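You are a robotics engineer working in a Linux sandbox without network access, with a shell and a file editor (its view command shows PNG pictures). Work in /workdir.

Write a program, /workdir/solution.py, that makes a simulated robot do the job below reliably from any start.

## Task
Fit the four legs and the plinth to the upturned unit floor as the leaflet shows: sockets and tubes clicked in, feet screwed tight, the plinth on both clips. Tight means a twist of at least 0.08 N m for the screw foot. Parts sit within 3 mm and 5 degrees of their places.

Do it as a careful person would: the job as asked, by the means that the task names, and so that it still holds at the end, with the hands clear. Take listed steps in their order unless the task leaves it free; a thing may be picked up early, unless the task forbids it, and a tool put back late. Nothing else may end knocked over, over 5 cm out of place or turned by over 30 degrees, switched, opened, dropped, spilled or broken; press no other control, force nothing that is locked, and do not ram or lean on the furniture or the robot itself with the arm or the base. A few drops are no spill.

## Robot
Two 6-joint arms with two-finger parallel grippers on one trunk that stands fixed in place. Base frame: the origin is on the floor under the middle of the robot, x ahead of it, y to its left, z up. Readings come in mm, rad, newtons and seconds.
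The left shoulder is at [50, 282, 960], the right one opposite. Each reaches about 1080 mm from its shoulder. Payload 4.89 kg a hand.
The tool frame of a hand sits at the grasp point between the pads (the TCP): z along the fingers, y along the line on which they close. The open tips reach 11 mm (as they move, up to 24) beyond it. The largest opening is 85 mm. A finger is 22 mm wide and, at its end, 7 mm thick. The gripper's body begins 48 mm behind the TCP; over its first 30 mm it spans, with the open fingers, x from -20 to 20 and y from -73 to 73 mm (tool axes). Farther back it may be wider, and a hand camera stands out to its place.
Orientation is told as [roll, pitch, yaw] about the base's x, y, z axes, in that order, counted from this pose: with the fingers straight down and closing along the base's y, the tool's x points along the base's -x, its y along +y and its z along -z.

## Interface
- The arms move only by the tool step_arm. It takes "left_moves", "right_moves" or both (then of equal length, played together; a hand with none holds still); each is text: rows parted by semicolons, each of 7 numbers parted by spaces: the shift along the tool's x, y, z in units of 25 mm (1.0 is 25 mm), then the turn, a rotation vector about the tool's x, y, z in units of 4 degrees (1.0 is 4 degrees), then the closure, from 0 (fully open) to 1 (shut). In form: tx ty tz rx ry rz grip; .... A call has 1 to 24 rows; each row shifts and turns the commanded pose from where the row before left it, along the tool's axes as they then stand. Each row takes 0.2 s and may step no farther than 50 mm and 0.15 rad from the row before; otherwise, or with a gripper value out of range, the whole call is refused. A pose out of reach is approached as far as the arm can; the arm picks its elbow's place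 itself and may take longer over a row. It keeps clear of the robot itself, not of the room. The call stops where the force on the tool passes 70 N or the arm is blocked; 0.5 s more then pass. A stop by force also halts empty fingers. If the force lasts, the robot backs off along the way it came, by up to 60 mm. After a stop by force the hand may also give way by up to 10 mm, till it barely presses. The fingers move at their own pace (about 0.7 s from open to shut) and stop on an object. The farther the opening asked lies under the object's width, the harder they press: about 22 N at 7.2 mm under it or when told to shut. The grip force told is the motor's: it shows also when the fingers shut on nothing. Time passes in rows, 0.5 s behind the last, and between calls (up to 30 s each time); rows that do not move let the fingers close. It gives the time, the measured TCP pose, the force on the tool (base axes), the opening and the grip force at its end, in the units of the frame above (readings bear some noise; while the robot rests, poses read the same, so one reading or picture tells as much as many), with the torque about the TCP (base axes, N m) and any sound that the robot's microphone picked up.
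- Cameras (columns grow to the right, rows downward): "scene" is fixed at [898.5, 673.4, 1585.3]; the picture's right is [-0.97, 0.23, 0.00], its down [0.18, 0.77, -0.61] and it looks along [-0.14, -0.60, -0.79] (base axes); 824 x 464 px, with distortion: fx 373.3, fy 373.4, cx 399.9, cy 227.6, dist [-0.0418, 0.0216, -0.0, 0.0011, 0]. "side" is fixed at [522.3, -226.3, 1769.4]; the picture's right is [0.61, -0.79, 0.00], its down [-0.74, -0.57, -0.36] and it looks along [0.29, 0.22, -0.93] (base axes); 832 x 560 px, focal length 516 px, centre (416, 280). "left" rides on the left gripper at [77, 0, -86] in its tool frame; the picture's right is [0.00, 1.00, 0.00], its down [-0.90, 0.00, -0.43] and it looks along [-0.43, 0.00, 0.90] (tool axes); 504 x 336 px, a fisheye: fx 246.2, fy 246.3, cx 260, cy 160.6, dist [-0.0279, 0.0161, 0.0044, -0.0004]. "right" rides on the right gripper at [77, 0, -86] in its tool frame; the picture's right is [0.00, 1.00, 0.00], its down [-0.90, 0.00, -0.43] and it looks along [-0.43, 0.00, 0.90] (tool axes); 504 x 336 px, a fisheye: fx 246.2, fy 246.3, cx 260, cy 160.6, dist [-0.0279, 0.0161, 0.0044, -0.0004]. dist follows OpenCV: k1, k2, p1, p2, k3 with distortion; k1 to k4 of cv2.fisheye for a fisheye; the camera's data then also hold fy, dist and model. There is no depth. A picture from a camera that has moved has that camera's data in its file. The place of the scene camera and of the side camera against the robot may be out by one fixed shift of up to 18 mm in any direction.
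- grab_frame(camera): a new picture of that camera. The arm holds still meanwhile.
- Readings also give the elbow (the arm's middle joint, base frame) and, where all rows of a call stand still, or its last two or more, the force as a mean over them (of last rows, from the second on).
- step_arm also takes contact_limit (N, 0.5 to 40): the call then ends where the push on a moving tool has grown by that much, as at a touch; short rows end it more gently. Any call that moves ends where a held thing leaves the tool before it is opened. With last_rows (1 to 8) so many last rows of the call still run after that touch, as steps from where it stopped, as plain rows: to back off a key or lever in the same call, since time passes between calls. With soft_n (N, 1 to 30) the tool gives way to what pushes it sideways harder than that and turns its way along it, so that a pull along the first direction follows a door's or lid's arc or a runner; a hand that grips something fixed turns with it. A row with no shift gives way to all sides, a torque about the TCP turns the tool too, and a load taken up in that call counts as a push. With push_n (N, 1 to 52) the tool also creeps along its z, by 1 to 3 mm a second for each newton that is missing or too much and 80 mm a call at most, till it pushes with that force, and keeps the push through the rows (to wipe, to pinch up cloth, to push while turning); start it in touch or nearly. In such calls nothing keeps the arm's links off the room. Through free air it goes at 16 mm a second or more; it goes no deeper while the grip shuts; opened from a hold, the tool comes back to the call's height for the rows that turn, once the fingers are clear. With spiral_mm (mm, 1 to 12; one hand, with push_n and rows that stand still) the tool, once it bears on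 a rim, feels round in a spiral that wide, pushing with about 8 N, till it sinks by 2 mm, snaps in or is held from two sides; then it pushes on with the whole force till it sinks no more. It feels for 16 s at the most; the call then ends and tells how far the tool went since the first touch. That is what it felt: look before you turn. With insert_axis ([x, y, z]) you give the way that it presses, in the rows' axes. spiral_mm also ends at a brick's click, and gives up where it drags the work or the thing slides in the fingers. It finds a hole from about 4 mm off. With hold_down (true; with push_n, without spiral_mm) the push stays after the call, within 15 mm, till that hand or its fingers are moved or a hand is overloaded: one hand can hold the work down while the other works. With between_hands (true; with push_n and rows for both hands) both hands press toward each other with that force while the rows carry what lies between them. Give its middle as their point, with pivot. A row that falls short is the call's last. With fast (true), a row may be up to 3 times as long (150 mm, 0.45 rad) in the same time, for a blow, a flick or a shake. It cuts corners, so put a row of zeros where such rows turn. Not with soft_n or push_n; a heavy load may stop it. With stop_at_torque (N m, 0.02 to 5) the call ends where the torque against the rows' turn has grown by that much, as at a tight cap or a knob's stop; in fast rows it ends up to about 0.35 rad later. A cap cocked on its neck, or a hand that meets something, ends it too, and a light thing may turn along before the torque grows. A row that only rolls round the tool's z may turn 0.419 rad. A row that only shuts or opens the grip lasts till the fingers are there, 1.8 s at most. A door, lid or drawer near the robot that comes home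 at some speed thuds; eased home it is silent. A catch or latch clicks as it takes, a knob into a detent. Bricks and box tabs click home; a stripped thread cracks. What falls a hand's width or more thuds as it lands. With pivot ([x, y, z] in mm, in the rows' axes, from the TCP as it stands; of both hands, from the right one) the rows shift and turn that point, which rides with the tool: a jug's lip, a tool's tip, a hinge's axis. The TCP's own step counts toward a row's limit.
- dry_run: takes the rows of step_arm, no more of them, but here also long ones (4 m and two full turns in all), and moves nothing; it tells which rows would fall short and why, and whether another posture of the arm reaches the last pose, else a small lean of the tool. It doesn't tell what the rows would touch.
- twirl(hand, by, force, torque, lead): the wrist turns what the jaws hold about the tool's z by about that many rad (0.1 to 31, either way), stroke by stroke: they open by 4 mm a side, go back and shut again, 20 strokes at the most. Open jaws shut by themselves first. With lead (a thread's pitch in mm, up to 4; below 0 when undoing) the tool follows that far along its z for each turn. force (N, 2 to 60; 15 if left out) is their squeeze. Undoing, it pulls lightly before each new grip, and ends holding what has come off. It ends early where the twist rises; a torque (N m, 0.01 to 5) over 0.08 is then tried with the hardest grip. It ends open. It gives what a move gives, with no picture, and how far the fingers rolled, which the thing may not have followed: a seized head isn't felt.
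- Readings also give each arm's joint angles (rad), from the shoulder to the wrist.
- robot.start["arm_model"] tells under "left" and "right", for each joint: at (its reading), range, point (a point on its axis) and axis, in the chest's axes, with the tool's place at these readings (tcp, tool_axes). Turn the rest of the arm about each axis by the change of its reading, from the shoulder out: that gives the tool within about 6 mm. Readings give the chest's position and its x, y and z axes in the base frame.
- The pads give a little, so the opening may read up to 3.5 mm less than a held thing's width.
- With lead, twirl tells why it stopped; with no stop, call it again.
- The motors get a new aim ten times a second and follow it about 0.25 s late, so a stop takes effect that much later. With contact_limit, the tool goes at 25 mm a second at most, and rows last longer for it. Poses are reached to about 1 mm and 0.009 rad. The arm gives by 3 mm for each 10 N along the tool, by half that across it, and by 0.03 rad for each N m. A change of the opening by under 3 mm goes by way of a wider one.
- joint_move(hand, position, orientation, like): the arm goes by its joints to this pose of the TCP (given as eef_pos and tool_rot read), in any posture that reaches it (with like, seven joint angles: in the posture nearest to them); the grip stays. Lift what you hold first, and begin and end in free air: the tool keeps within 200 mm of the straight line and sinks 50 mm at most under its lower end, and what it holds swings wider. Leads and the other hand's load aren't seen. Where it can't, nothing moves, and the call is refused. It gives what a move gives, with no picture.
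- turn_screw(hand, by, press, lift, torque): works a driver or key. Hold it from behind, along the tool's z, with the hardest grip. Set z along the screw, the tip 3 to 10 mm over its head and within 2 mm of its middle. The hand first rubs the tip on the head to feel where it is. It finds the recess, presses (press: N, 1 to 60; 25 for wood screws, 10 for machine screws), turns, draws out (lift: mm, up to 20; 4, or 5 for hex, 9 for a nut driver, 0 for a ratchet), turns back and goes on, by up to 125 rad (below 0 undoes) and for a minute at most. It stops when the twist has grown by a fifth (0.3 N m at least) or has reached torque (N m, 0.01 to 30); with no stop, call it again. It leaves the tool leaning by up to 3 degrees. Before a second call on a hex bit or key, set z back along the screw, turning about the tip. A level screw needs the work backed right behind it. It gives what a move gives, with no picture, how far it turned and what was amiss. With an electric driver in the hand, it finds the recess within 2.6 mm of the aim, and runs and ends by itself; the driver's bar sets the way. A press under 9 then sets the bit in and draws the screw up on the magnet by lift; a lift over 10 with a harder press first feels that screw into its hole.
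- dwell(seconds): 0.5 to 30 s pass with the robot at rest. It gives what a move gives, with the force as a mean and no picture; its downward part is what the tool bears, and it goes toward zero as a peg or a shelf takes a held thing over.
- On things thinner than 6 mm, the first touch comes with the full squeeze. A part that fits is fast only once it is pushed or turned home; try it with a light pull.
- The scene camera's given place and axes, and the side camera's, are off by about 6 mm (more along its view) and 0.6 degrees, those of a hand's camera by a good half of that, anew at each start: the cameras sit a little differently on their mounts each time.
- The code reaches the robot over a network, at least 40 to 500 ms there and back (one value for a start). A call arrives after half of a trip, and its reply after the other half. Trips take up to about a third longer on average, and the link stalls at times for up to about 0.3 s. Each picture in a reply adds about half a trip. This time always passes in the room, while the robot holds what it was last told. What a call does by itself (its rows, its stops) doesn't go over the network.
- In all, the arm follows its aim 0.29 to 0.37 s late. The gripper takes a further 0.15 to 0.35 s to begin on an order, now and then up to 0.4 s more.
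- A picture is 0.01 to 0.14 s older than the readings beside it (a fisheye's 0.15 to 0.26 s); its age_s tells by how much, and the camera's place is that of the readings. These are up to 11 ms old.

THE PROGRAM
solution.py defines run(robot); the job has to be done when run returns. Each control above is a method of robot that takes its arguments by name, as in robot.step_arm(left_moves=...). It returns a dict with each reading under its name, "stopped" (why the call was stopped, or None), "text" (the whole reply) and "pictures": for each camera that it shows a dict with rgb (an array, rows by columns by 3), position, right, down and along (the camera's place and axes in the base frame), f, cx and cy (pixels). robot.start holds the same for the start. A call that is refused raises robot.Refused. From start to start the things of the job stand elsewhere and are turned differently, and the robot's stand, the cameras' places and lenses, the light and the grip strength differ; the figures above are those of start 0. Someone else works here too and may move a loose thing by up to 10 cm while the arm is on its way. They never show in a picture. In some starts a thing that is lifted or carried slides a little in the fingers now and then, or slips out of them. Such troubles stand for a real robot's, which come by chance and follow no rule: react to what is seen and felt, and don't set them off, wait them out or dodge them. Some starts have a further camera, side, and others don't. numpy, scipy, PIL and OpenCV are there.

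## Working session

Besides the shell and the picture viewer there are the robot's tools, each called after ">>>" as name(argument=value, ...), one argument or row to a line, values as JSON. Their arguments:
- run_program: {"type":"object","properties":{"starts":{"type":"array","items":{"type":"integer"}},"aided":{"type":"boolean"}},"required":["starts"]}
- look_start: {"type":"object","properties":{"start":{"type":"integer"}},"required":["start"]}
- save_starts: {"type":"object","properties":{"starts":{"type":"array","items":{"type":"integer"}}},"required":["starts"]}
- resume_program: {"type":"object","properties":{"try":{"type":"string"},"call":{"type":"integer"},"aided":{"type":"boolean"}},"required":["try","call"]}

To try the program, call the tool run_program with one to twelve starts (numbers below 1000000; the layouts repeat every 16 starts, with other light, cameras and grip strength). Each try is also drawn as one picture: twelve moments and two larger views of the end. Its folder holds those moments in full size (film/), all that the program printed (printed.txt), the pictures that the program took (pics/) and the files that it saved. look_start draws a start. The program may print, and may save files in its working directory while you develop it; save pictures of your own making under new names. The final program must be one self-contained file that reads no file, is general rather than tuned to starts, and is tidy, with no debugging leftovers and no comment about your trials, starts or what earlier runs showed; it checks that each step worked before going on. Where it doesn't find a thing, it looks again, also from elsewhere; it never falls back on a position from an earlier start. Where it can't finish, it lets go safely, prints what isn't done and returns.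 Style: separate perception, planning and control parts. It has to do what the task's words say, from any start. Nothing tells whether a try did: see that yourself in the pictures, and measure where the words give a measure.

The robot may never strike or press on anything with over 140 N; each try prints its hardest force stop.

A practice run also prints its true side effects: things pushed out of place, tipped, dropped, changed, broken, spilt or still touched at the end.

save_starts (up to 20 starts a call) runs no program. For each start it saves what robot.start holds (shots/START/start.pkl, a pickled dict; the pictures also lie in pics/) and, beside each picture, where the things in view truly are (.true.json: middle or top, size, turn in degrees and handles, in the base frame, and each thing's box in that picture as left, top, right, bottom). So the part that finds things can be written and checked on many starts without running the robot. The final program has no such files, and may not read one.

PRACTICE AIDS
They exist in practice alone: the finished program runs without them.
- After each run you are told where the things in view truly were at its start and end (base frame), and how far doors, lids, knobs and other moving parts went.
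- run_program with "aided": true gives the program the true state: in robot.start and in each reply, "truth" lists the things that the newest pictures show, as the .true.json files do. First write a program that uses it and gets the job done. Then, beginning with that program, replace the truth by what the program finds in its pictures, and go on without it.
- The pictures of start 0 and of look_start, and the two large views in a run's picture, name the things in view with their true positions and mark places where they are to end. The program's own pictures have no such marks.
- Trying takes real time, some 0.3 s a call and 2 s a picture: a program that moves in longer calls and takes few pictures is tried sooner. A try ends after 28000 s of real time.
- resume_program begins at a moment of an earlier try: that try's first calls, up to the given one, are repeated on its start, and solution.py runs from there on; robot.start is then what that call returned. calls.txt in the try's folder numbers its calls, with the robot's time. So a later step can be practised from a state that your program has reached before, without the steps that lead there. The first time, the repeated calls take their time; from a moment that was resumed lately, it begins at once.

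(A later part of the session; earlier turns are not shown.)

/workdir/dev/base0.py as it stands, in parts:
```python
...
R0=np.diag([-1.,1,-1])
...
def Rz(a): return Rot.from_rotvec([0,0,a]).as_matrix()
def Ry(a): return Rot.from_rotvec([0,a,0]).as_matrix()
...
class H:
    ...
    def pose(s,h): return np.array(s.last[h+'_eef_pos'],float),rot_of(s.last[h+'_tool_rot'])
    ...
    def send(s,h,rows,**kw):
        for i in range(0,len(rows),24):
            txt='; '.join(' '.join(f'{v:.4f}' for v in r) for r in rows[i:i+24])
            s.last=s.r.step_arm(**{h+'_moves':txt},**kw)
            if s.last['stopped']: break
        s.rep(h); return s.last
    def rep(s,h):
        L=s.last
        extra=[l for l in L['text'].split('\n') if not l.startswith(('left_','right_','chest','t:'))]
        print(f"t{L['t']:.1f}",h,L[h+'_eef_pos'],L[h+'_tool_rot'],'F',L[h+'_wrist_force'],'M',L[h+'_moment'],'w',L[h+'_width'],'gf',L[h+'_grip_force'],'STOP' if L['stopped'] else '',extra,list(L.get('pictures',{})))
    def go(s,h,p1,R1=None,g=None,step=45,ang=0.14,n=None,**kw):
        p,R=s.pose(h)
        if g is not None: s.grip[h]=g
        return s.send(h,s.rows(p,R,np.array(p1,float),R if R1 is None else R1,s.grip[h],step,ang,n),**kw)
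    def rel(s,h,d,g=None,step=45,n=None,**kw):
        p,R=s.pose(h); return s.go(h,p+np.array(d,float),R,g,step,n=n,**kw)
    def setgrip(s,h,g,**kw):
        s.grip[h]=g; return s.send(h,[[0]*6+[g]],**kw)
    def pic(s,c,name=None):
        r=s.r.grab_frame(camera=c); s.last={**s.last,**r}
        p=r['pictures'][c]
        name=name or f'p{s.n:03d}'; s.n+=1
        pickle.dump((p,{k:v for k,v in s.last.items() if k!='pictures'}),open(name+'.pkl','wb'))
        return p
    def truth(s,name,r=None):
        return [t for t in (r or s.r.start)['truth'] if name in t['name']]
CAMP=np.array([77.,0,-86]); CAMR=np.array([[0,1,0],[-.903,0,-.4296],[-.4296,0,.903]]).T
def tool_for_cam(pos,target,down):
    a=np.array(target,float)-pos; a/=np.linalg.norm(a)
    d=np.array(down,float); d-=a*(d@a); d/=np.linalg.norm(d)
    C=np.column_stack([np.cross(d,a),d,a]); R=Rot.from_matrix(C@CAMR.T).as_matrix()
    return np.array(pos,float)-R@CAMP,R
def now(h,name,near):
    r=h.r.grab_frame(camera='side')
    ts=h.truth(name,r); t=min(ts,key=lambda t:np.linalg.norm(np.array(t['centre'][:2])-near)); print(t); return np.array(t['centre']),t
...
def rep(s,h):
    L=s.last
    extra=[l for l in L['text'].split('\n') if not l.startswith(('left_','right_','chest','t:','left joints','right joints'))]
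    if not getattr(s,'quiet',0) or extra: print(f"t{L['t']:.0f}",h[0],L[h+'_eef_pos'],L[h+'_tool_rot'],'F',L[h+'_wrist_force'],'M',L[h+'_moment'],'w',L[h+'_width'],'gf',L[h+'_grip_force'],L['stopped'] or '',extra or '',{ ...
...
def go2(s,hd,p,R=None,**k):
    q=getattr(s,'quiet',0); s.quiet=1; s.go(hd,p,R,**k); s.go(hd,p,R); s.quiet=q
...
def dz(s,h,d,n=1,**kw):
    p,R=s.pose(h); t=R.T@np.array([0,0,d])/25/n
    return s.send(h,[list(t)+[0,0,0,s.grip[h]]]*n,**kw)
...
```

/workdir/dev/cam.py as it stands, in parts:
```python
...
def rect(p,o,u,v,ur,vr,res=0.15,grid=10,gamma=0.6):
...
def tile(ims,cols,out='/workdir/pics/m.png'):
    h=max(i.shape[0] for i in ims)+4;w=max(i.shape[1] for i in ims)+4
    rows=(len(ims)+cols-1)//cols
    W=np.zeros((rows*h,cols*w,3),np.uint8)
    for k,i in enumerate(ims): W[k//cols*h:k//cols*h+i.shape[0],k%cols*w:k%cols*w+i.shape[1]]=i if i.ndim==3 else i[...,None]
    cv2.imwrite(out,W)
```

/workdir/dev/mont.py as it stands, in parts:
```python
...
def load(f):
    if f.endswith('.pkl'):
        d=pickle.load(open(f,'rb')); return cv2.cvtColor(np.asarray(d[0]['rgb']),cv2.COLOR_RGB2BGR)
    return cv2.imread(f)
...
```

```bash
cd /workdir/runs; d=$(ls -d * | tail -1); echo $d; sed "s/'size': [^]]*\], //g; s/, 'foot_top_z[^}]*//g" $d/printed.txt | head -22 | cut -c1-300
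```

```text
006_start1
dict_keys(['stopped', 'text', 't', 'left_eef_pos', 'left_tool_rot', 'left_wrist_force', 'left_mean force', 'left_moment', 'left_width', 'left_grip_force', 'left_joint angles', 'left_elbow', 'right_eef_pos', 'right_tool_rot', 'right_wrist_force', 'right_mean force', 'right_moment', 'right_width', 'ri
t191 r [637.3, 95.9, 900.2] [0.014, -0.009, 0.018] F [-0.7, 0.1, 0.2] M [0.01, 0.04, 0.01] w 68.7 gf 0.0   
t195 r [638.2, 94.5, 895.3] [0.004, 0.002, -0.004] F [0.1, -0.1, 1.9] M [-0.03, 0.01, 0.01] w 55.1 gf 25.4   
t196 r [638.1, 94.5, 894.9] [0.002, 0.003, -0.525] F [0.1, 0.4, 1.4] M [-0.01, 0.0, 0.02] w 55.1 gf 26.2   
t198 r [638.0, 94.4, 894.6] [0.002, 0.003, -1.049] F [-0.4, -0.6, 3.3] M [0.05, 0.04, -0.01] w 55.1 gf 25.2   
t200 r [637.9, 94.5, 894.1] [0.0, 0.005, -1.571] F [-0.8, -0.5, 4.3] M [-0.02, 0.04, 0.01] w 55.1 gf 26.1   
t201 r [637.8, 94.7, 893.8] [0.0, 0.005, -2.094] F [-0.6, -0.3, 4.4] M [-0.02, 0.06, -0.01] w 55.1 gf 26.2   
{'name': 'leg tube', 'centre': [638.0, 95.0, 808.0], 'yaw': -43.0, 'tilt': 0}
t203 r [638.2, 93.9, 893.8] [-0.007, 0.006, -2.511] F [0.0, 0.1, 4.4] M [0.11, 0.02, -0.01] w 55.1 gf 25.6  ['right hand out of reach, approached as far as the arm can: row 2 (row 2: joint 6 at its end (1 is at the shoulder); short by 1.0 mm and 0.105 rad)'] 
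t204 r [638.4, 93.9, 893.8] [-0.007, 0.004, -2.511] F [-0.4, 1.0, 4.3] M [0.1, 0.04, 0.0] w 55.1 gf 25.0  ['right hand out of reach, approached as far as the arm can: row 1 (row 1: joint 6 at its end (1 is at the shoulder); short by 1.0 mm and 0.262 rad)'] 
t206 r [638.3, 94.0, 893.8] [-0.007, 0.006, -2.511] F [-0.1, -0.1, 0.1] M [0.03, -0.05, -0.03] w 68.9 gf 0.0   
t209 r [638.8, 92.8, 891.8] [-0.002, -0.009, 2.517] F [0.0, -0.8, -0.5] M [-0.03, 0.02, -0.03] w 68.9 gf 0.1   
t211 r [638.9, 93.1, 892.1] [-0.002, -0.009, 2.517] F [0.7, 0.8, 3.0] M [-0.04, 0.03, 0.03] w 55.5 gf 25.6   
t212 r [638.5, 93.0, 891.8] [0.002, -0.01, 1.991] F [-0.6, 0.3, 2.2] M [-0.01, 0.09, 0.02] w 55.5 gf 25.6   
t214 r [638.0, 93.1, 891.6] [0.007, -0.01, 1.468] F [-0.8, -0.5, 2.4] M [0.03, 0.1, 0.04] w 55.5 gf 26.0   
{'name': 'leg tube', 'centre': [638.0, 95.0, 808.0], 'yaw': -43.0, 'tilt': 0}
t216 r [638.4, 93.4, 891.3] [0.014, -0.003, 0.941] F [-2.1, 2.4, 2.4] M [0.09, 0.01, 0.04] w 55.5 gf 25.6   
t218 r [638.1, 93.7, 890.8] [0.014, -0.002, 0.422] F [-3.0, 2.4, 4.7] M [0.21, 0.15, 0.03] w 55.5 gf 25.7   
t219 r [638.4, 93.8, 890.5] [0.014, 0.005, -0.105] F [-1.5, 1.7, 4.3] M [0.09, 0.04, 0.0] w 55.5 gf 26.1   
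t221 r [638.6, 93.6, 890.3] [0.012, 0.012, -0.632] F [-0.2, 2.9, 3.2] M [0.12, -0.15, 0.04] w 55.5 gf 25.5   
{'name': 'leg tube', 'centre': [639.0, 94.0, 808.0], 'yaw': -43.0, 'tilt': 1}
t223 r [639.2, 93.3, 890.1] [0.004, 0.016, -1.148] F [-1.4, 2.1, 4.0] M [0.07, -0.11, 0.11] w 55.5 gf 26.0   
```

```bash
cd /workdir/dev; cat >> cam.py <<'E'
def rays(p,uv):
    uv=np.asarray(uv,float); x=(uv[...,0]-p['cx'])/p['f']; y=(uv[...,1]-p['cy'])/p.get('fy',p['f']);k=p.get('dist')
    if p.get('model')=='fisheye':
        d=np.hypot(x,y)+1e-9;t=d.copy()
        for i in range(8): t2=t*t; t=d/(1+t2*(k[0]+t2*(k[1]+t2*(k[2]+t2*k[3]))))
        v=np.stack([x/d*np.sin(t),y/d*np.sin(t),np.cos(t)],-1)
    else:
        x0,y0=x,y
        if k is not None:
            for i in range(8):
                r2=x*x+y*y;s=1+r2*(k[0]+r2*(k[1]+r2*k[4]))
                x,y=(x0-2*k[2]*x*y-k[3]*(r2+2*x*x))/s,(y0-k[2]*(r2+2*y*y)-2*k[3]*x*y)/s
        v=np.stack([x,y,np.ones_like(x)],-1); v/=np.linalg.norm(v,axis=-1,keepdims=True)
    return v@np.array([p['right'],p['down'],p['along']])
def tri(obs):
    A=np.zeros((3,3));b=np.zeros(3)
    for p,uv in obs:
        d=rays(p,uv);M=np.eye(3)-np.outer(d,d);A+=M;b+=M@p['position']
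    return np.linalg.solve(A,b)
E
python3 -c "
from cam import *
d=pickle.load(open('../shots/0/start.pkl','rb'))['pictures']
for a,b in [((508,97),(220,192)),((714,217),(229,65)),((453,221),(308,250))]:
    print(tri([(d['side'],a),(d['scene'],b)]))
ims=[]
for s in [0,4,9,14,11,2]:
    d=pickle.load(open(f'../shots/{s}/start.pkl','rb'))['pictures']
    ims.append(rect(d['side'],[0,0,720],[0,1,0],[-1,0,0],(-600,700),(-1300,-100),res=2.5,grid=100,gamma=0.8))
tile(ims,3)
"
```

```text
[1155.17565357   47.40413033  997.68046728]
[1124.71217796 -361.1280369  1058.79755935]
[1014.02119691   45.10452551  723.595204  ]
```

View /workdir/pics/m.png

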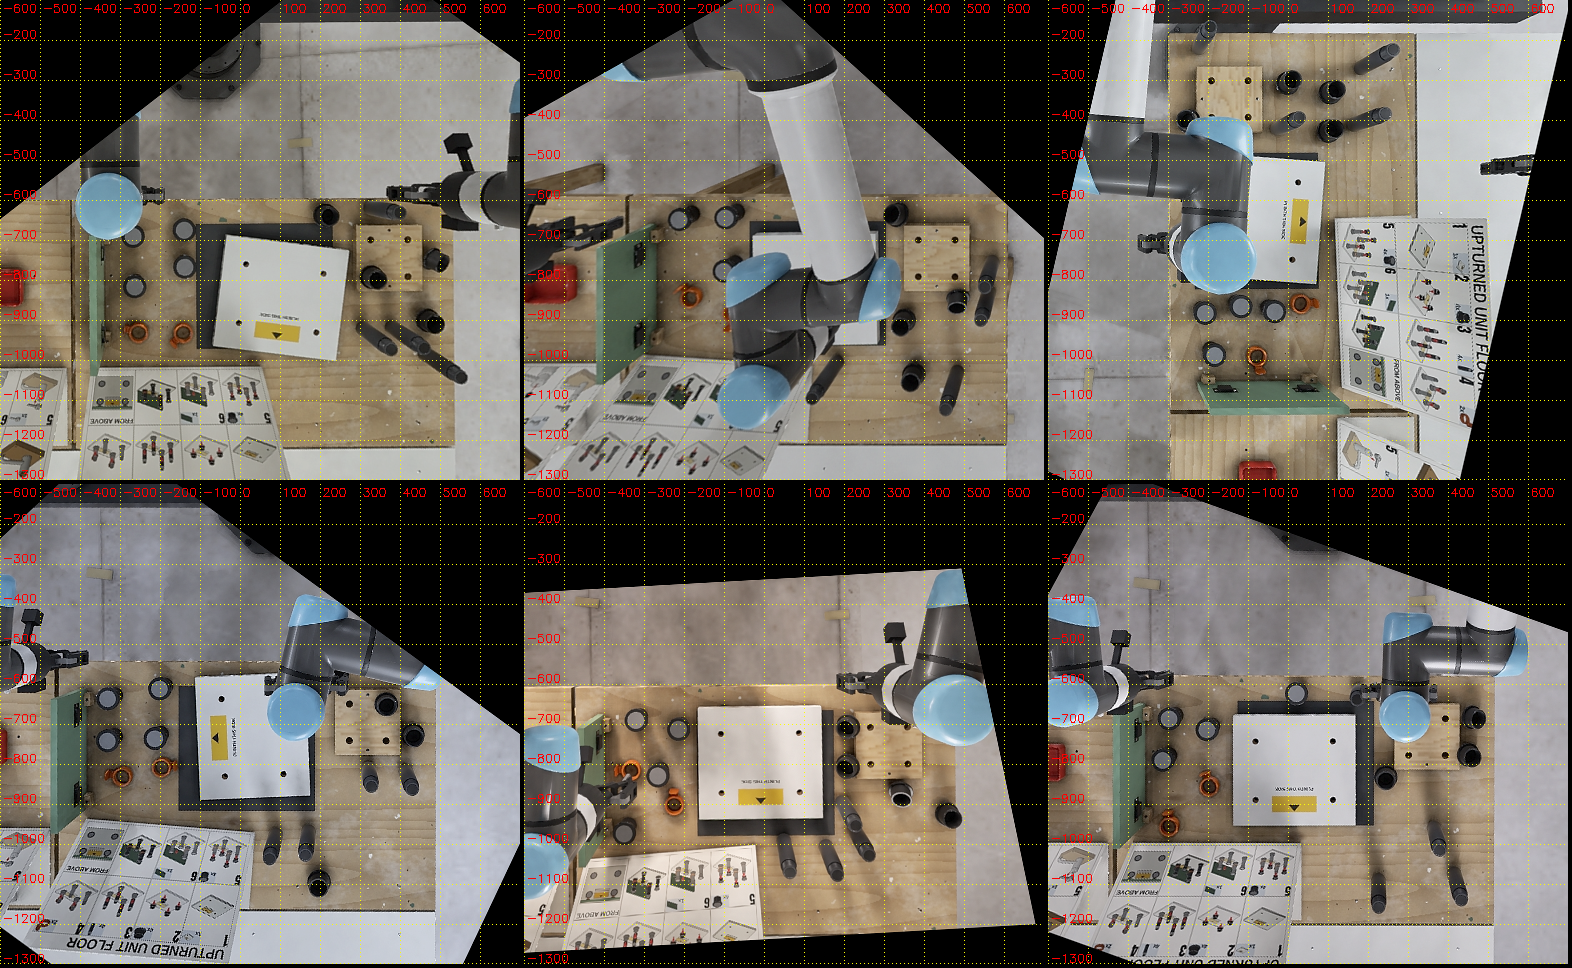

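```bash
cd /workdir && cat >> dev/base0.py <<'E'
def both(s,tl,tr):
    n=1;a={}
    for h,t in (('left',tl),('right',tr)):
        p,R=s.pose(h); a[h]=(p,R,np.array(t[0],float),t[1]); n=max(n,len(s.rows(*a[h],0)))
    rows={h:s.rows(*a[h],s.grip[h],n=n) for h in a}
    for i in range(0,n,24):
        s.last=s.r.step_arm(**{h+'_moves':'; '.join(' '.join(f'{v:.4f}' for v in r) for r in rows[h][i:i+24]) for h in a})
    s.rep('left')
H.both=both
def lean(yaw,tilt,az=0): return Rz(az*D)@Ry(-tilt*D)@Rz(-az*D)@Rz(yaw*D)@R0
E
cat > dev/e5.py <<'E'
def run(robot):
    h=H(robot); h.quiet=1
    l,r=h.pose('left')[0],h.pose('right')[0]
    h.both(([l[0],l[1],1100],Dn),([r[0],r[1],1100],Dn))
    V=[(400,230,0,0),(620,230,0,0),(860,230,0,12),(820,430,-60,0),(560,430,-90,0)]
    for k,(x,y,yaw,t) in enumerate(V):
        h.both(([x,y,1100],lean(yaw,t)),([x,-y,1100],lean(-yaw,t)))
        h.pic('left',f'L{k}'); h.pic('right',f'R{k}')
    c=np.array(h.truth('panel')[0]['centre'])
    for hd,sg in (('left',1),('right',-1)):
        for k,(yaw,t,az,z) in enumerate([(-90,0,0,1050),(-170,15,-20,1060),(-60,30,-30,1040),(70,10,-20,1060)]):
            R=lean(sg*yaw,t,sg*az); a=R@CAMR[:,2]; d=a-0.15*(R@CAMR[:,1]); cam=R@CAMP
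            p=c-d*((z+cam[2]-740)/-d[2])-cam; p[2]=z
            S=np.array([60,sg*420]); W=(p-242*R[:,2])[:2]-S; n=np.linalg.norm(W)
            if n>820: p[:2]-=W/n*(n-820)
            h.go(hd,p,R); h.pic(hd,f'{hd[0].upper()}{k+5}')
        h.go(hd,[560,sg*430,1100],Dn)
    pickle.dump(robot.grab_frame(camera='side')['truth']+[None]+robot.start['truth'],open('truth.pkl','wb'))
E
cat dev/base0.py dev/e5.py > solution.py
```

```text
(no output)
```

>>> run_program(
  starts=[0,2,9,14],
  aided=true,
)

```text
start 0: the program ran to its end; ended at 46 s after 35 calls; force stops 0; side effects: none; picture: runs/007_start0/film.png
truly, at the start (base frame, mm): unit floor panel middle [835.0, 85.0, 731.0], turned -97.0 degrees; plinth clip middle [927.0, -158.0, 735.0], turned -134.0 degrees; plinth clip middle [919.0, -269.0, 735.0], turned 164.0 degrees; sage plinth middle [810.0, -351.0, 796.0], turned -180.0 degrees; leg socket middle [745.0, 458.0, 741.0], turned 5.0 degrees; leg socket middle [893.0, 445.0, 741.0], turned -141.0 degrees; leg socket middle [634.0, 196.0, 741.0], turned 84.0 degrees; leg socket middle [785.0, 305.0, 747.0], turned -90.0 degrees; leg tube middle [916.0, 292.0, 782.0], turned 166.0 degrees; leg tube middle [914.0, 364.0, 782.0], turned 7.0 degrees; leg tube middle [618.0, 313.0, 782.0], turned 9.0 degrees; leg tube middle [979.0, 444.0, 782.0], turned -141.0 degrees; screw foot middle [665.0, -151.0, 741.0], turned 100.0 degrees; screw foot middle [679.0, -273.0, 741.0], turned -56.0 degrees; screw foot middle [753.0, -150.0, 741.0], turned -27.0 degrees; screw foot middle [799.0, -270.0, 741.0], turned 62.0 degrees
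truly, at the end (base frame, mm): unit floor panel middle [835.0, 85.0, 731.0], turned -97.0 degrees; plinth clip middle [927.0, -158.0, 735.0], turned -134.0 degrees; plinth clip middle [919.0, -269.0, 735.0], turned 164.0 degrees; sage plinth middle [810.0, -351.0, 796.0], turned -180.0 degrees; leg socket middle [745.0, 458.0, 741.0], turned 5.0 degrees; leg socket middle [893.0, 445.0, 741.0], turned -141.0 degrees; leg socket middle [634.0, 196.0, 741.0], turned 84.0 degrees; leg socket middle [785.0, 305.0, 747.0], turned -90.0 degrees; leg tube middle [916.0, 292.0, 782.0], turned 166.0 degrees; leg tube middle [914.0, 364.0, 782.0], turned 7.0 degrees; leg tube middle [618.0, 313.0, 782.0], turned 9.0 degrees; leg tube middle [979.0, 444.0, 782.0], turned -141.0 degrees; screw foot middle [665.0, -151.0, 741.0], turned 100.0 degrees; screw foot middle [679.0, -273.0, 741.0], turned -56.0 degrees; screw foot middle [753.0, -150.0, 741.0], turned -27.0 degrees; screw foot middle [799.0, -270.0, 741.0], turned 62.0 degrees

start 2: the program ran to its end; ended at 66 s after 35 calls; force stops 0; side effects: none; picture: runs/007_start2/film.png
truly, at the start (base frame, mm): unit floor panel middle [823.0, 24.0, 731.0], turned -90.0 degrees; plinth clip middle [859.0, -189.0, 735.0], turned 107.0 degrees; plinth clip middle [958.0, -287.0, 735.0], turned 92.0 degrees; sage plinth middle [810.0, -351.0, 796.0], turned -180.0 degrees; leg socket middle [692.0, 463.0, 741.0], turned 105.0 degrees; leg socket middle [634.0, 323.0, 741.0], turned 45.0 degrees; leg socket middle [784.0, 453.0, 742.0], turned 1.0 degrees; leg socket middle [840.0, 249.0, 741.0], turned 93.0 degrees; leg tube middle [1101.0, 232.0, 782.0], turned -128.0 degrees; leg tube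 middle [629.0, 182.0, 782.0], turned -91.0 degrees; leg tube middle [971.0, 370.0, 782.0], turned 150.0 degrees; leg tube middle [1084.0, 420.0, 782.0], turned 137.0 degrees; screw foot middle [630.0, 32.0, 741.0], turned 4.0 degrees; screw foot middle [692.0, -275.0, 741.0], turned -53.0 degrees; screw foot middle [718.0, -184.0, 741.0], turned 69.0 degrees; screw foot middle [792.0, -290.0, 741.0], turned -86.0 degrees
truly, at the end (base frame, mm): unit floor panel middle [823.0, 24.0, 731.0], turned -90.0 degrees; plinth clip middle [859.0, -189.0, 735.0], turned 107.0 degrees; plinth clip middle [958.0, -287.0, 735.0], turned 92.0 degrees; sage plinth middle [810.0, -351.0, 796.0], turned -180.0 degrees; leg socket middle [692.0, 463.0, 741.0], turned 105.0 degrees; leg socket middle [634.0, 323.0, 741.0], turned 45.0 degrees; leg socket middle [784.0, 453.0, 742.0], turned 1.0 degrees; leg socket middle [840.0, 249.0, 741.0], turned 93.0 degrees; leg tube middle [1101.0, 232.0, 782.0], turned -128.0 degrees; leg tube middle [629.0, 182.0, 782.0], turned -91.0 degrees; leg tube middle [971.0, 370.0, 782.0], turned 150.0 degrees; leg tube middle [1084.0, 420.0, 782.0], turned 137.0 degrees; screw foot middle [630.0, 32.0, 741.0], turned 4.0 degrees; screw foot middle [692.0, -275.0, 741.0], turned -53.0 degrees; screw foot middle [718.0, -184.0, 741.0], turned 69.0 degrees; screw foot middle [792.0, -290.0, 741.0], turned -86.0 degrees

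start 9: the program ran to its end; ended at 57 s after 35 calls; force stops 0; side effects: none; picture: runs/007_start9/film.png
truly, at the start (base frame, mm): unit floor panel middle [645.0, -73.0, 731.0], turned -5.0 degrees; plinth clip middle [855.0, 23.0, 735.0], turned 3.0 degrees; plinth clip middle [992.0, -92.0, 735.0], turned -79.0 degrees; sage plinth middle [1051.0, -90.0, 796.0], turned -90.0 degrees; leg socket middle [310.0, -15.0, 741.0], turned 177.0 degrees; leg socket middle [404.0, -263.0, 741.0], turned 11.0 degrees; leg socket middle [334.0, 90.0, 741.0], turned 177.0 degrees; leg socket middle [429.0, 85.0, 741.0], turned 0.0 degrees; leg tube middle [420.0, -36.0, 782.0], turned -10.0 degrees; leg tube middle [269.0, 173.0, 782.0], turned 19.0 degrees; leg tube middle [218.0, -232.0, 782.0], turned 15.0 degrees; leg tube middle [410.0, 155.0, 782.0], turned 25.0 degrees; screw foot middle [870.0, -227.0, 741.0], turned 121.0 degrees; screw foot middle [970.0, -205.0, 741.0], turned -52.0 degrees; screw foot middle [854.0, -141.0, 741.0], turned -5.0 degrees; screw foot middle [867.0, -60.0, 741.0], turned -14.0 degrees
truly, at the end (base frame, mm): unit floor panel middle [645.0, -73.0, 731.0], turned -5.0 degrees; plinth clip middle [855.0, 23.0, 735.0], turned 3.0 degrees; plinth clip middle [992.0, -92.0, 735.0], turned -79.0 degrees; sage plinth middle [1051.0, -90.0, 796.0], turned -90.0 degrees; leg socket middle [310.0, -15.0, 741.0], turned 177.0 degrees; leg socket middle [404.0, -263.0, 741.0], turned 11.0 degrees; leg socket middle [334.0, 90.0, 741.0], turned 177.0 degrees; leg socket middle [429.0, 85.0, 741.0], turned 0.0 degrees; leg tube middle [420.0, -36.0, 782.0], turned -10.0 degrees; leg tube middle [269.0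, 173.0, 782.0], turned 19.0 degrees; leg tube middle [218.0, -232.0, 782.0], turned 15.0 degrees; leg tube middle [410.0, 155.0, 782.0], turned 25.0 degrees; screw foot middle [870.0, -227.0, 741.0], turned 121.0 degrees; screw foot middle [970.0, -205.0, 741.0], turned -52.0 degrees; screw foot middle [854.0, -141.0, 741.0], turned -5.0 degrees; screw foot middle [867.0, -60.0, 741.0], turned -14.0 degrees

start 14: the program ran to its end; ended at 53 s after 35 calls; force stops 0; side effects: none; picture: runs/007_start14/film.png
truly, at the start (base frame, mm): unit floor panel middle [725.0, 17.0, 731.0], turned -178.0 degrees; plinth clip middle [804.0, -202.0, 735.0], turned 8.0 degrees; plinth clip middle [827.0, -313.0, 735.0], turned 171.0 degrees; sage plinth middle [760.0, -401.0, 796.0], turned -180.0 degrees; leg socket middle [645.0, 345.0, 747.0], turned -90.0 degrees; leg socket middle [572.0, 225.0, 741.0], turned 112.0 degrees; leg socket middle [721.0, 411.0, 741.0], turned -171.0 degrees; leg socket middle [1084.0, 181.0, 741.0], turned 27.0 degrees; leg tube middle [809.0, 303.0, 782.0], turned 106.0 degrees; leg tube middle [974.0, 73.0, 782.0], turned 5.0 degrees; leg tube middle [966.0, 154.0, 782.0], turned -18.0 degrees; leg tube middle [816.0, 395.0, 782.0], turned -178.0 degrees; screw foot middle [605.0, -204.0, 741.0], turned 23.0 degrees; screw foot middle [629.0, -330.0, 741.0], turned 60.0 degrees; screw foot middle [725.0, -215.0, 741.0], turned -82.0 degrees; screw foot middle [731.0, -330.0, 741.0], turned -61.0 degrees
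truly, at the end (base frame, mm): unit floor panel middle [725.0, 17.0, 731.0], turned -178.0 degrees; plinth clip middle [804.0, -202.0, 735.0], turned 8.0 degrees; plinth clip middle [827.0, -313.0, 735.0], turned 171.0 degrees; sage plinth middle [760.0, -401.0, 796.0], turned -180.0 degrees; leg socket middle [645.0, 345.0, 747.0], turned -90.0 degrees; leg socket middle [572.0, 225.0, 741.0], turned 112.0 degrees; leg socket middle [721.0, 411.0, 741.0], turned -171.0 degrees; leg socket middle [1084.0, 181.0, 741.0], turned 27.0 degrees; leg tube middle [809.0, 303.0, 782.0], turned 106.0 degrees; leg tube middle [974.0, 73.0, 782.0], turned 5.0 degrees; leg tube middle [966.0, 154.0, 782.0], turned -18.0 degrees; leg tube middle [816.0, 395.0, 782.0], turned -178.0 degrees; screw foot middle [605.0, -204.0, 741.0], turned 23.0 degrees; screw foot middle [629.0, -330.0, 741.0], turned 60.0 degrees; screw foot middle [725.0, -215.0, 741.0], turned -82.0 degrees; screw foot middle [731.0, -330.0, 741.0], turned -61.0 degrees
```

```bash
cd /workdir/runs; ls -l --time-style=full-iso */truth.pkl; cat *start9/printed.txt | cut -c1-400
```

```text
-rw-r--r-- 1 agent agent 4061 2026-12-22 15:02:28.267606851 +0000 007_start0/truth.pkl
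-rw-r--r-- 1 agent agent 4061 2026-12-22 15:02:33.480422549 +0000 007_start14/truth.pkl
-rw-r--r-- 1 agent agent 4061 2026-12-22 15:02:38.337958014 +0000 007_start2/truth.pkl
-rw-r--r-- 1 agent agent 4061 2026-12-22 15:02:39.043786139 +0000 007_start9/truth.pkl
```

```bash
cd /workdir && sed -e 's/^def run(robot):/def survey(robot,h):/' -e 's/^    h=H(robot); h.quiet=1/    h.quiet=1/' dev/e5.py > dev/e5s.py && cat > dev/e6.py <<'E'
def mv(h,hd,p,R=None,**k):
    h.quiet=1; h.go(hd,p,R,**k); h.quiet=0
def grab(h,hd,P,R,g,safe=960,z0=6):
    P=np.array(P,float); T=P-R[:,2]*z0
    p=h.pose(hd)[0]; mv(h,hd,[p[0],p[1],safe]); mv(h,hd,[T[0],T[1],safe],R,g=g)
    mv(h,hd,T+[0,0,50],R); h.go2(hd,T,R); h.setgrip(hd,1); mv(h,hd,[T[0],T[1],safe])
def over(h,hd,P,R,safe=960,z0=6):
    T=np.array(P,float)-R[:,2]*z0
    mv(h,hd,[T[0],T[1],safe],R); mv(h,hd,T+[0,0,10],R); h.go2(hd,T,R)
def push(h,hd,f=25,sp=4):
    R=h.pose(hd)[1]
    h.send(hd,[[0]*6+[1]]*2,push_n=f,spiral_mm=sp,insert_axis=[round(float(v),3) for v in R.T@[0,0,-1]])
def away(h,hd,g,safe=1000):
    h.setgrip(hd,g); p=h.pose(hd)[0]; mv(h,hd,[p[0],p[1],safe])
def expA(robot,h):
    mv(h,'right',[500,-450,1050])
    R=lean(0,30)
    grab(h,'left',[595,345,763],R,0.2,900); over(h,'left',[782,-95,782],R,900); h.pic('left','sock_lean'); push(h,'left'); away(h,'left',0.2,900); now(h,'socket',[782,-95])
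    grab(h,'left',[685,345,760],Dn,0.2,900); print('lean error 5'); over(h,'left',[782-2.5,95,779],lean(0,5),900); h.pic('left','sock_err'); push(h,'left'); now(h,'socket',[782,95]); away(h,'left',0.2,900); now(h,'socket',[782,95])
    R=lean(0,40)
    grab(h,'left',[797,406,808],R,0.3,980); over(h,'left',[782,-95,864],R,980); h.pic('left','tube_lean'); push(h,'left'); away(h,'left',0.3); now(h,'tube',[782,-95])
    grab(h,'left',[883,286,808],Dn,0.3,980); print('tube 2.5 off'); over(h,'left',[782+2.5,95,864],Dn,980); h.pic('left','tube_v'); push(h,'left'); away(h,'left',0.3); now(h,'tube',[782,95])
    mv(h,'left',[500,450,1050],Dn)
    mv(h,'right',[780,-230,900]); c,t=now(h,'clip',[787,-220]); a=t['yaw']*D; c=c-7*np.array([-np.sin(a),np.cos(a),0])
    grab(h,'right',[c[0],c[1],736.5],lean(t['yaw']-90,0),0.25,930); mv(h,'right',[782,0,930],lean(90,0))
    over(h,'right',[782,95,893],lean(179.9,0),930); h.pic('right','clip_v')
    for i in range(8): h.dz('right',-5,n=2,contact_limit=5)
    h.dz('right',-30,n=6,contact_limit=5); now(h,'clip',[782,95]); away(h,'right',0.25,930); now(h,'clip',[782,95])
    mv(h,'right',[782,0,930],lean(90,0)); mv(h,'right',[782,-200,930],Dn)
    c,t=now(h,'clip',[824,-318]); a=t['yaw']*D; c=c-7*np.array([-np.sin(a),np.cos(a),0]); y=t['yaw']+90
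    grab(h,'right',[c[0],c[1],737],lean(y,40,y),0.25,930,z0=11); over(h,'right',[782,-95+1.5,893],lean(0,40),930,z0=11); h.pic('right','clip_lean')
    for i in range(6): h.dz('right',-6,n=2,contact_limit=5)
    h.dz('right',-80,n=16,contact_limit=5); now(h,'clip',[782,-95]); h.pic('right','clip_down'); h.setgrip('right',0.25); mv(h,'right',h.pose('right')[0]+[-50,0,60]); away(h,'right',0.25); now(h,'clip',[782,-95])
    mv(h,'right',[700,-300,1000],Dn)
    grab(h,'right',[710,-405,846],Dn,0.5,1040); h.pic('right','pl_held'); now(h,'plinth',[0,0])
    over(h,'right',[827.5,0,846+14+35],lean(90,0),1040); now(h,'plinth',[0,0])
    p,R=tool_for_cam([600,0,900],[820,0,810],[0,0,1]); mv(h,'left',[560,200,1000],R); mv(h,'left',p,R); h.pic('left','pl_pre')
    for i in range(16):
        h.dz('right',-2.5)
        if h.last['right_wrist_force'][2]>15: break
    now(h,'plinth',[0,0]); h.pic('left','pl_in'); away(h,'right',0.5); now(h,'plinth',[0,0]); now(h,'clip',[782,-95]); now(h,'clip',[782,95]); h.pic('left','pl_end')
def expB(robot,h):
    mv(h,'left',[450,450,1100]); R=lean(90,0); R=Ry(-42*D)@R
    mv(h,'right',[900,-90,1000],R); h.pic('right','b0'); 
    T=np.array([1055,-90,862.])-R[:,2]*2
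    mv(h,'right',T-R[:,2]*60,R,g=0.25); h.pic('right','b1'); h.go2('right',T,R); h.pic('right','b2')
    for g in (0.5,0.6,0.7,0.8,1): h.setgrip('right',g); now(h,'plinth',[0,0])
    for i in range(8): h.dz('right',5); now(h,'plinth',[0,0])
    h.pic('right','b3'); h.pic('scene','b4')
    mv(h,'right',[1000,-90,980],R); now(h,'plinth',[0,0]); mv(h,'right',[800,-90,1000],lean(90,0)); now(h,'plinth',[0,0]); h.rep('right'); h.pic('scene','b5')
    p,R=tool_for_cam([820,-90,900],[1050,-90,720],[0,0,1]); mv(h,'right',[600,-400,1000],lean(90,0)); mv(h,'left',[700,-50,1100],R);  mv(h,'left',p,R); h.pic('left','b6')
def expC(robot,h):
    mv(h,'right',[500,-450,1050])
    grab(h,'left',[785,255,760],Dn,0.2,900); over(h,'left',[738,95,779],Dn,900); push(h,'left')
    for i in range(5): h.rel('left',[-10,0,0]); now(h,'panel',[0,0])
    for i in range(4): h.rel('left',[0,20,0]); now(h,'panel',[0,0])
    for i in range(4): h.send('left',[[0,0,0,0,0,1.5,1]]*2); now(h,'panel',[0,0])
    away(h,'left',0.2)
    P=np.array([600,100,1000.])
    for k,(yaw,g) in enumerate([(0,0),(90,0),(90,0.3),(90,0.57)]):
        mv(h,'left',P,lean(yaw,0),g=g)
        if k==0:
            p,R=tool_for_cam(P+[0,-320,80],P+[0,0,80],[0,0,1]); mv(h,'right',p,R)
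        h.pic('right',f'g{k}')
def expD(robot,h):
    for hd,name,z,g in (('left','socket',19,0.2),('left','tube',26,0.3),('right','foot',20,0.1),('right','clip',2,0.25)):
        ts=sorted([t for t in h.truth(name) if not t['tilt']],key=lambda t:t['centre'][0])[:2]
        for k,t in enumerate(ts):
            c,t=now(h,name,t['centre'][:2]); yaw=0
            if name=='clip': a=t['yaw']*D; c=c-7*np.array([-np.sin(a),np.cos(a),0]); yaw=(t['yaw']+180)%180-90
            grab(h,hd,c+[0,0,z],lean(yaw,0 if c[0]<900 else 20,yaw),g,960)
            mv(h,hd,[760+(k-.5)*140,(80 if hd=='left' else -80),940],lean(0,25*k)); h.setgrip(hd,0); h.send(hd,[[0]*7]*5)
        mv(h,hd,[600,400 if hd=='left' else -400,1050],Dn)
    survey(robot,h)
    for t in robot.grab_frame(camera='side')['truth']: print(t)
def run(robot):
    h=H(robot); c=h.truth('panel')[0]['centre']
    {710:expA,645:expB,810:expC,760:expD}[int(c[0])](robot,h)
E
cat dev/base0.py dev/e5s.py dev/e6.py > solution.py
```

```text
(no output)
```

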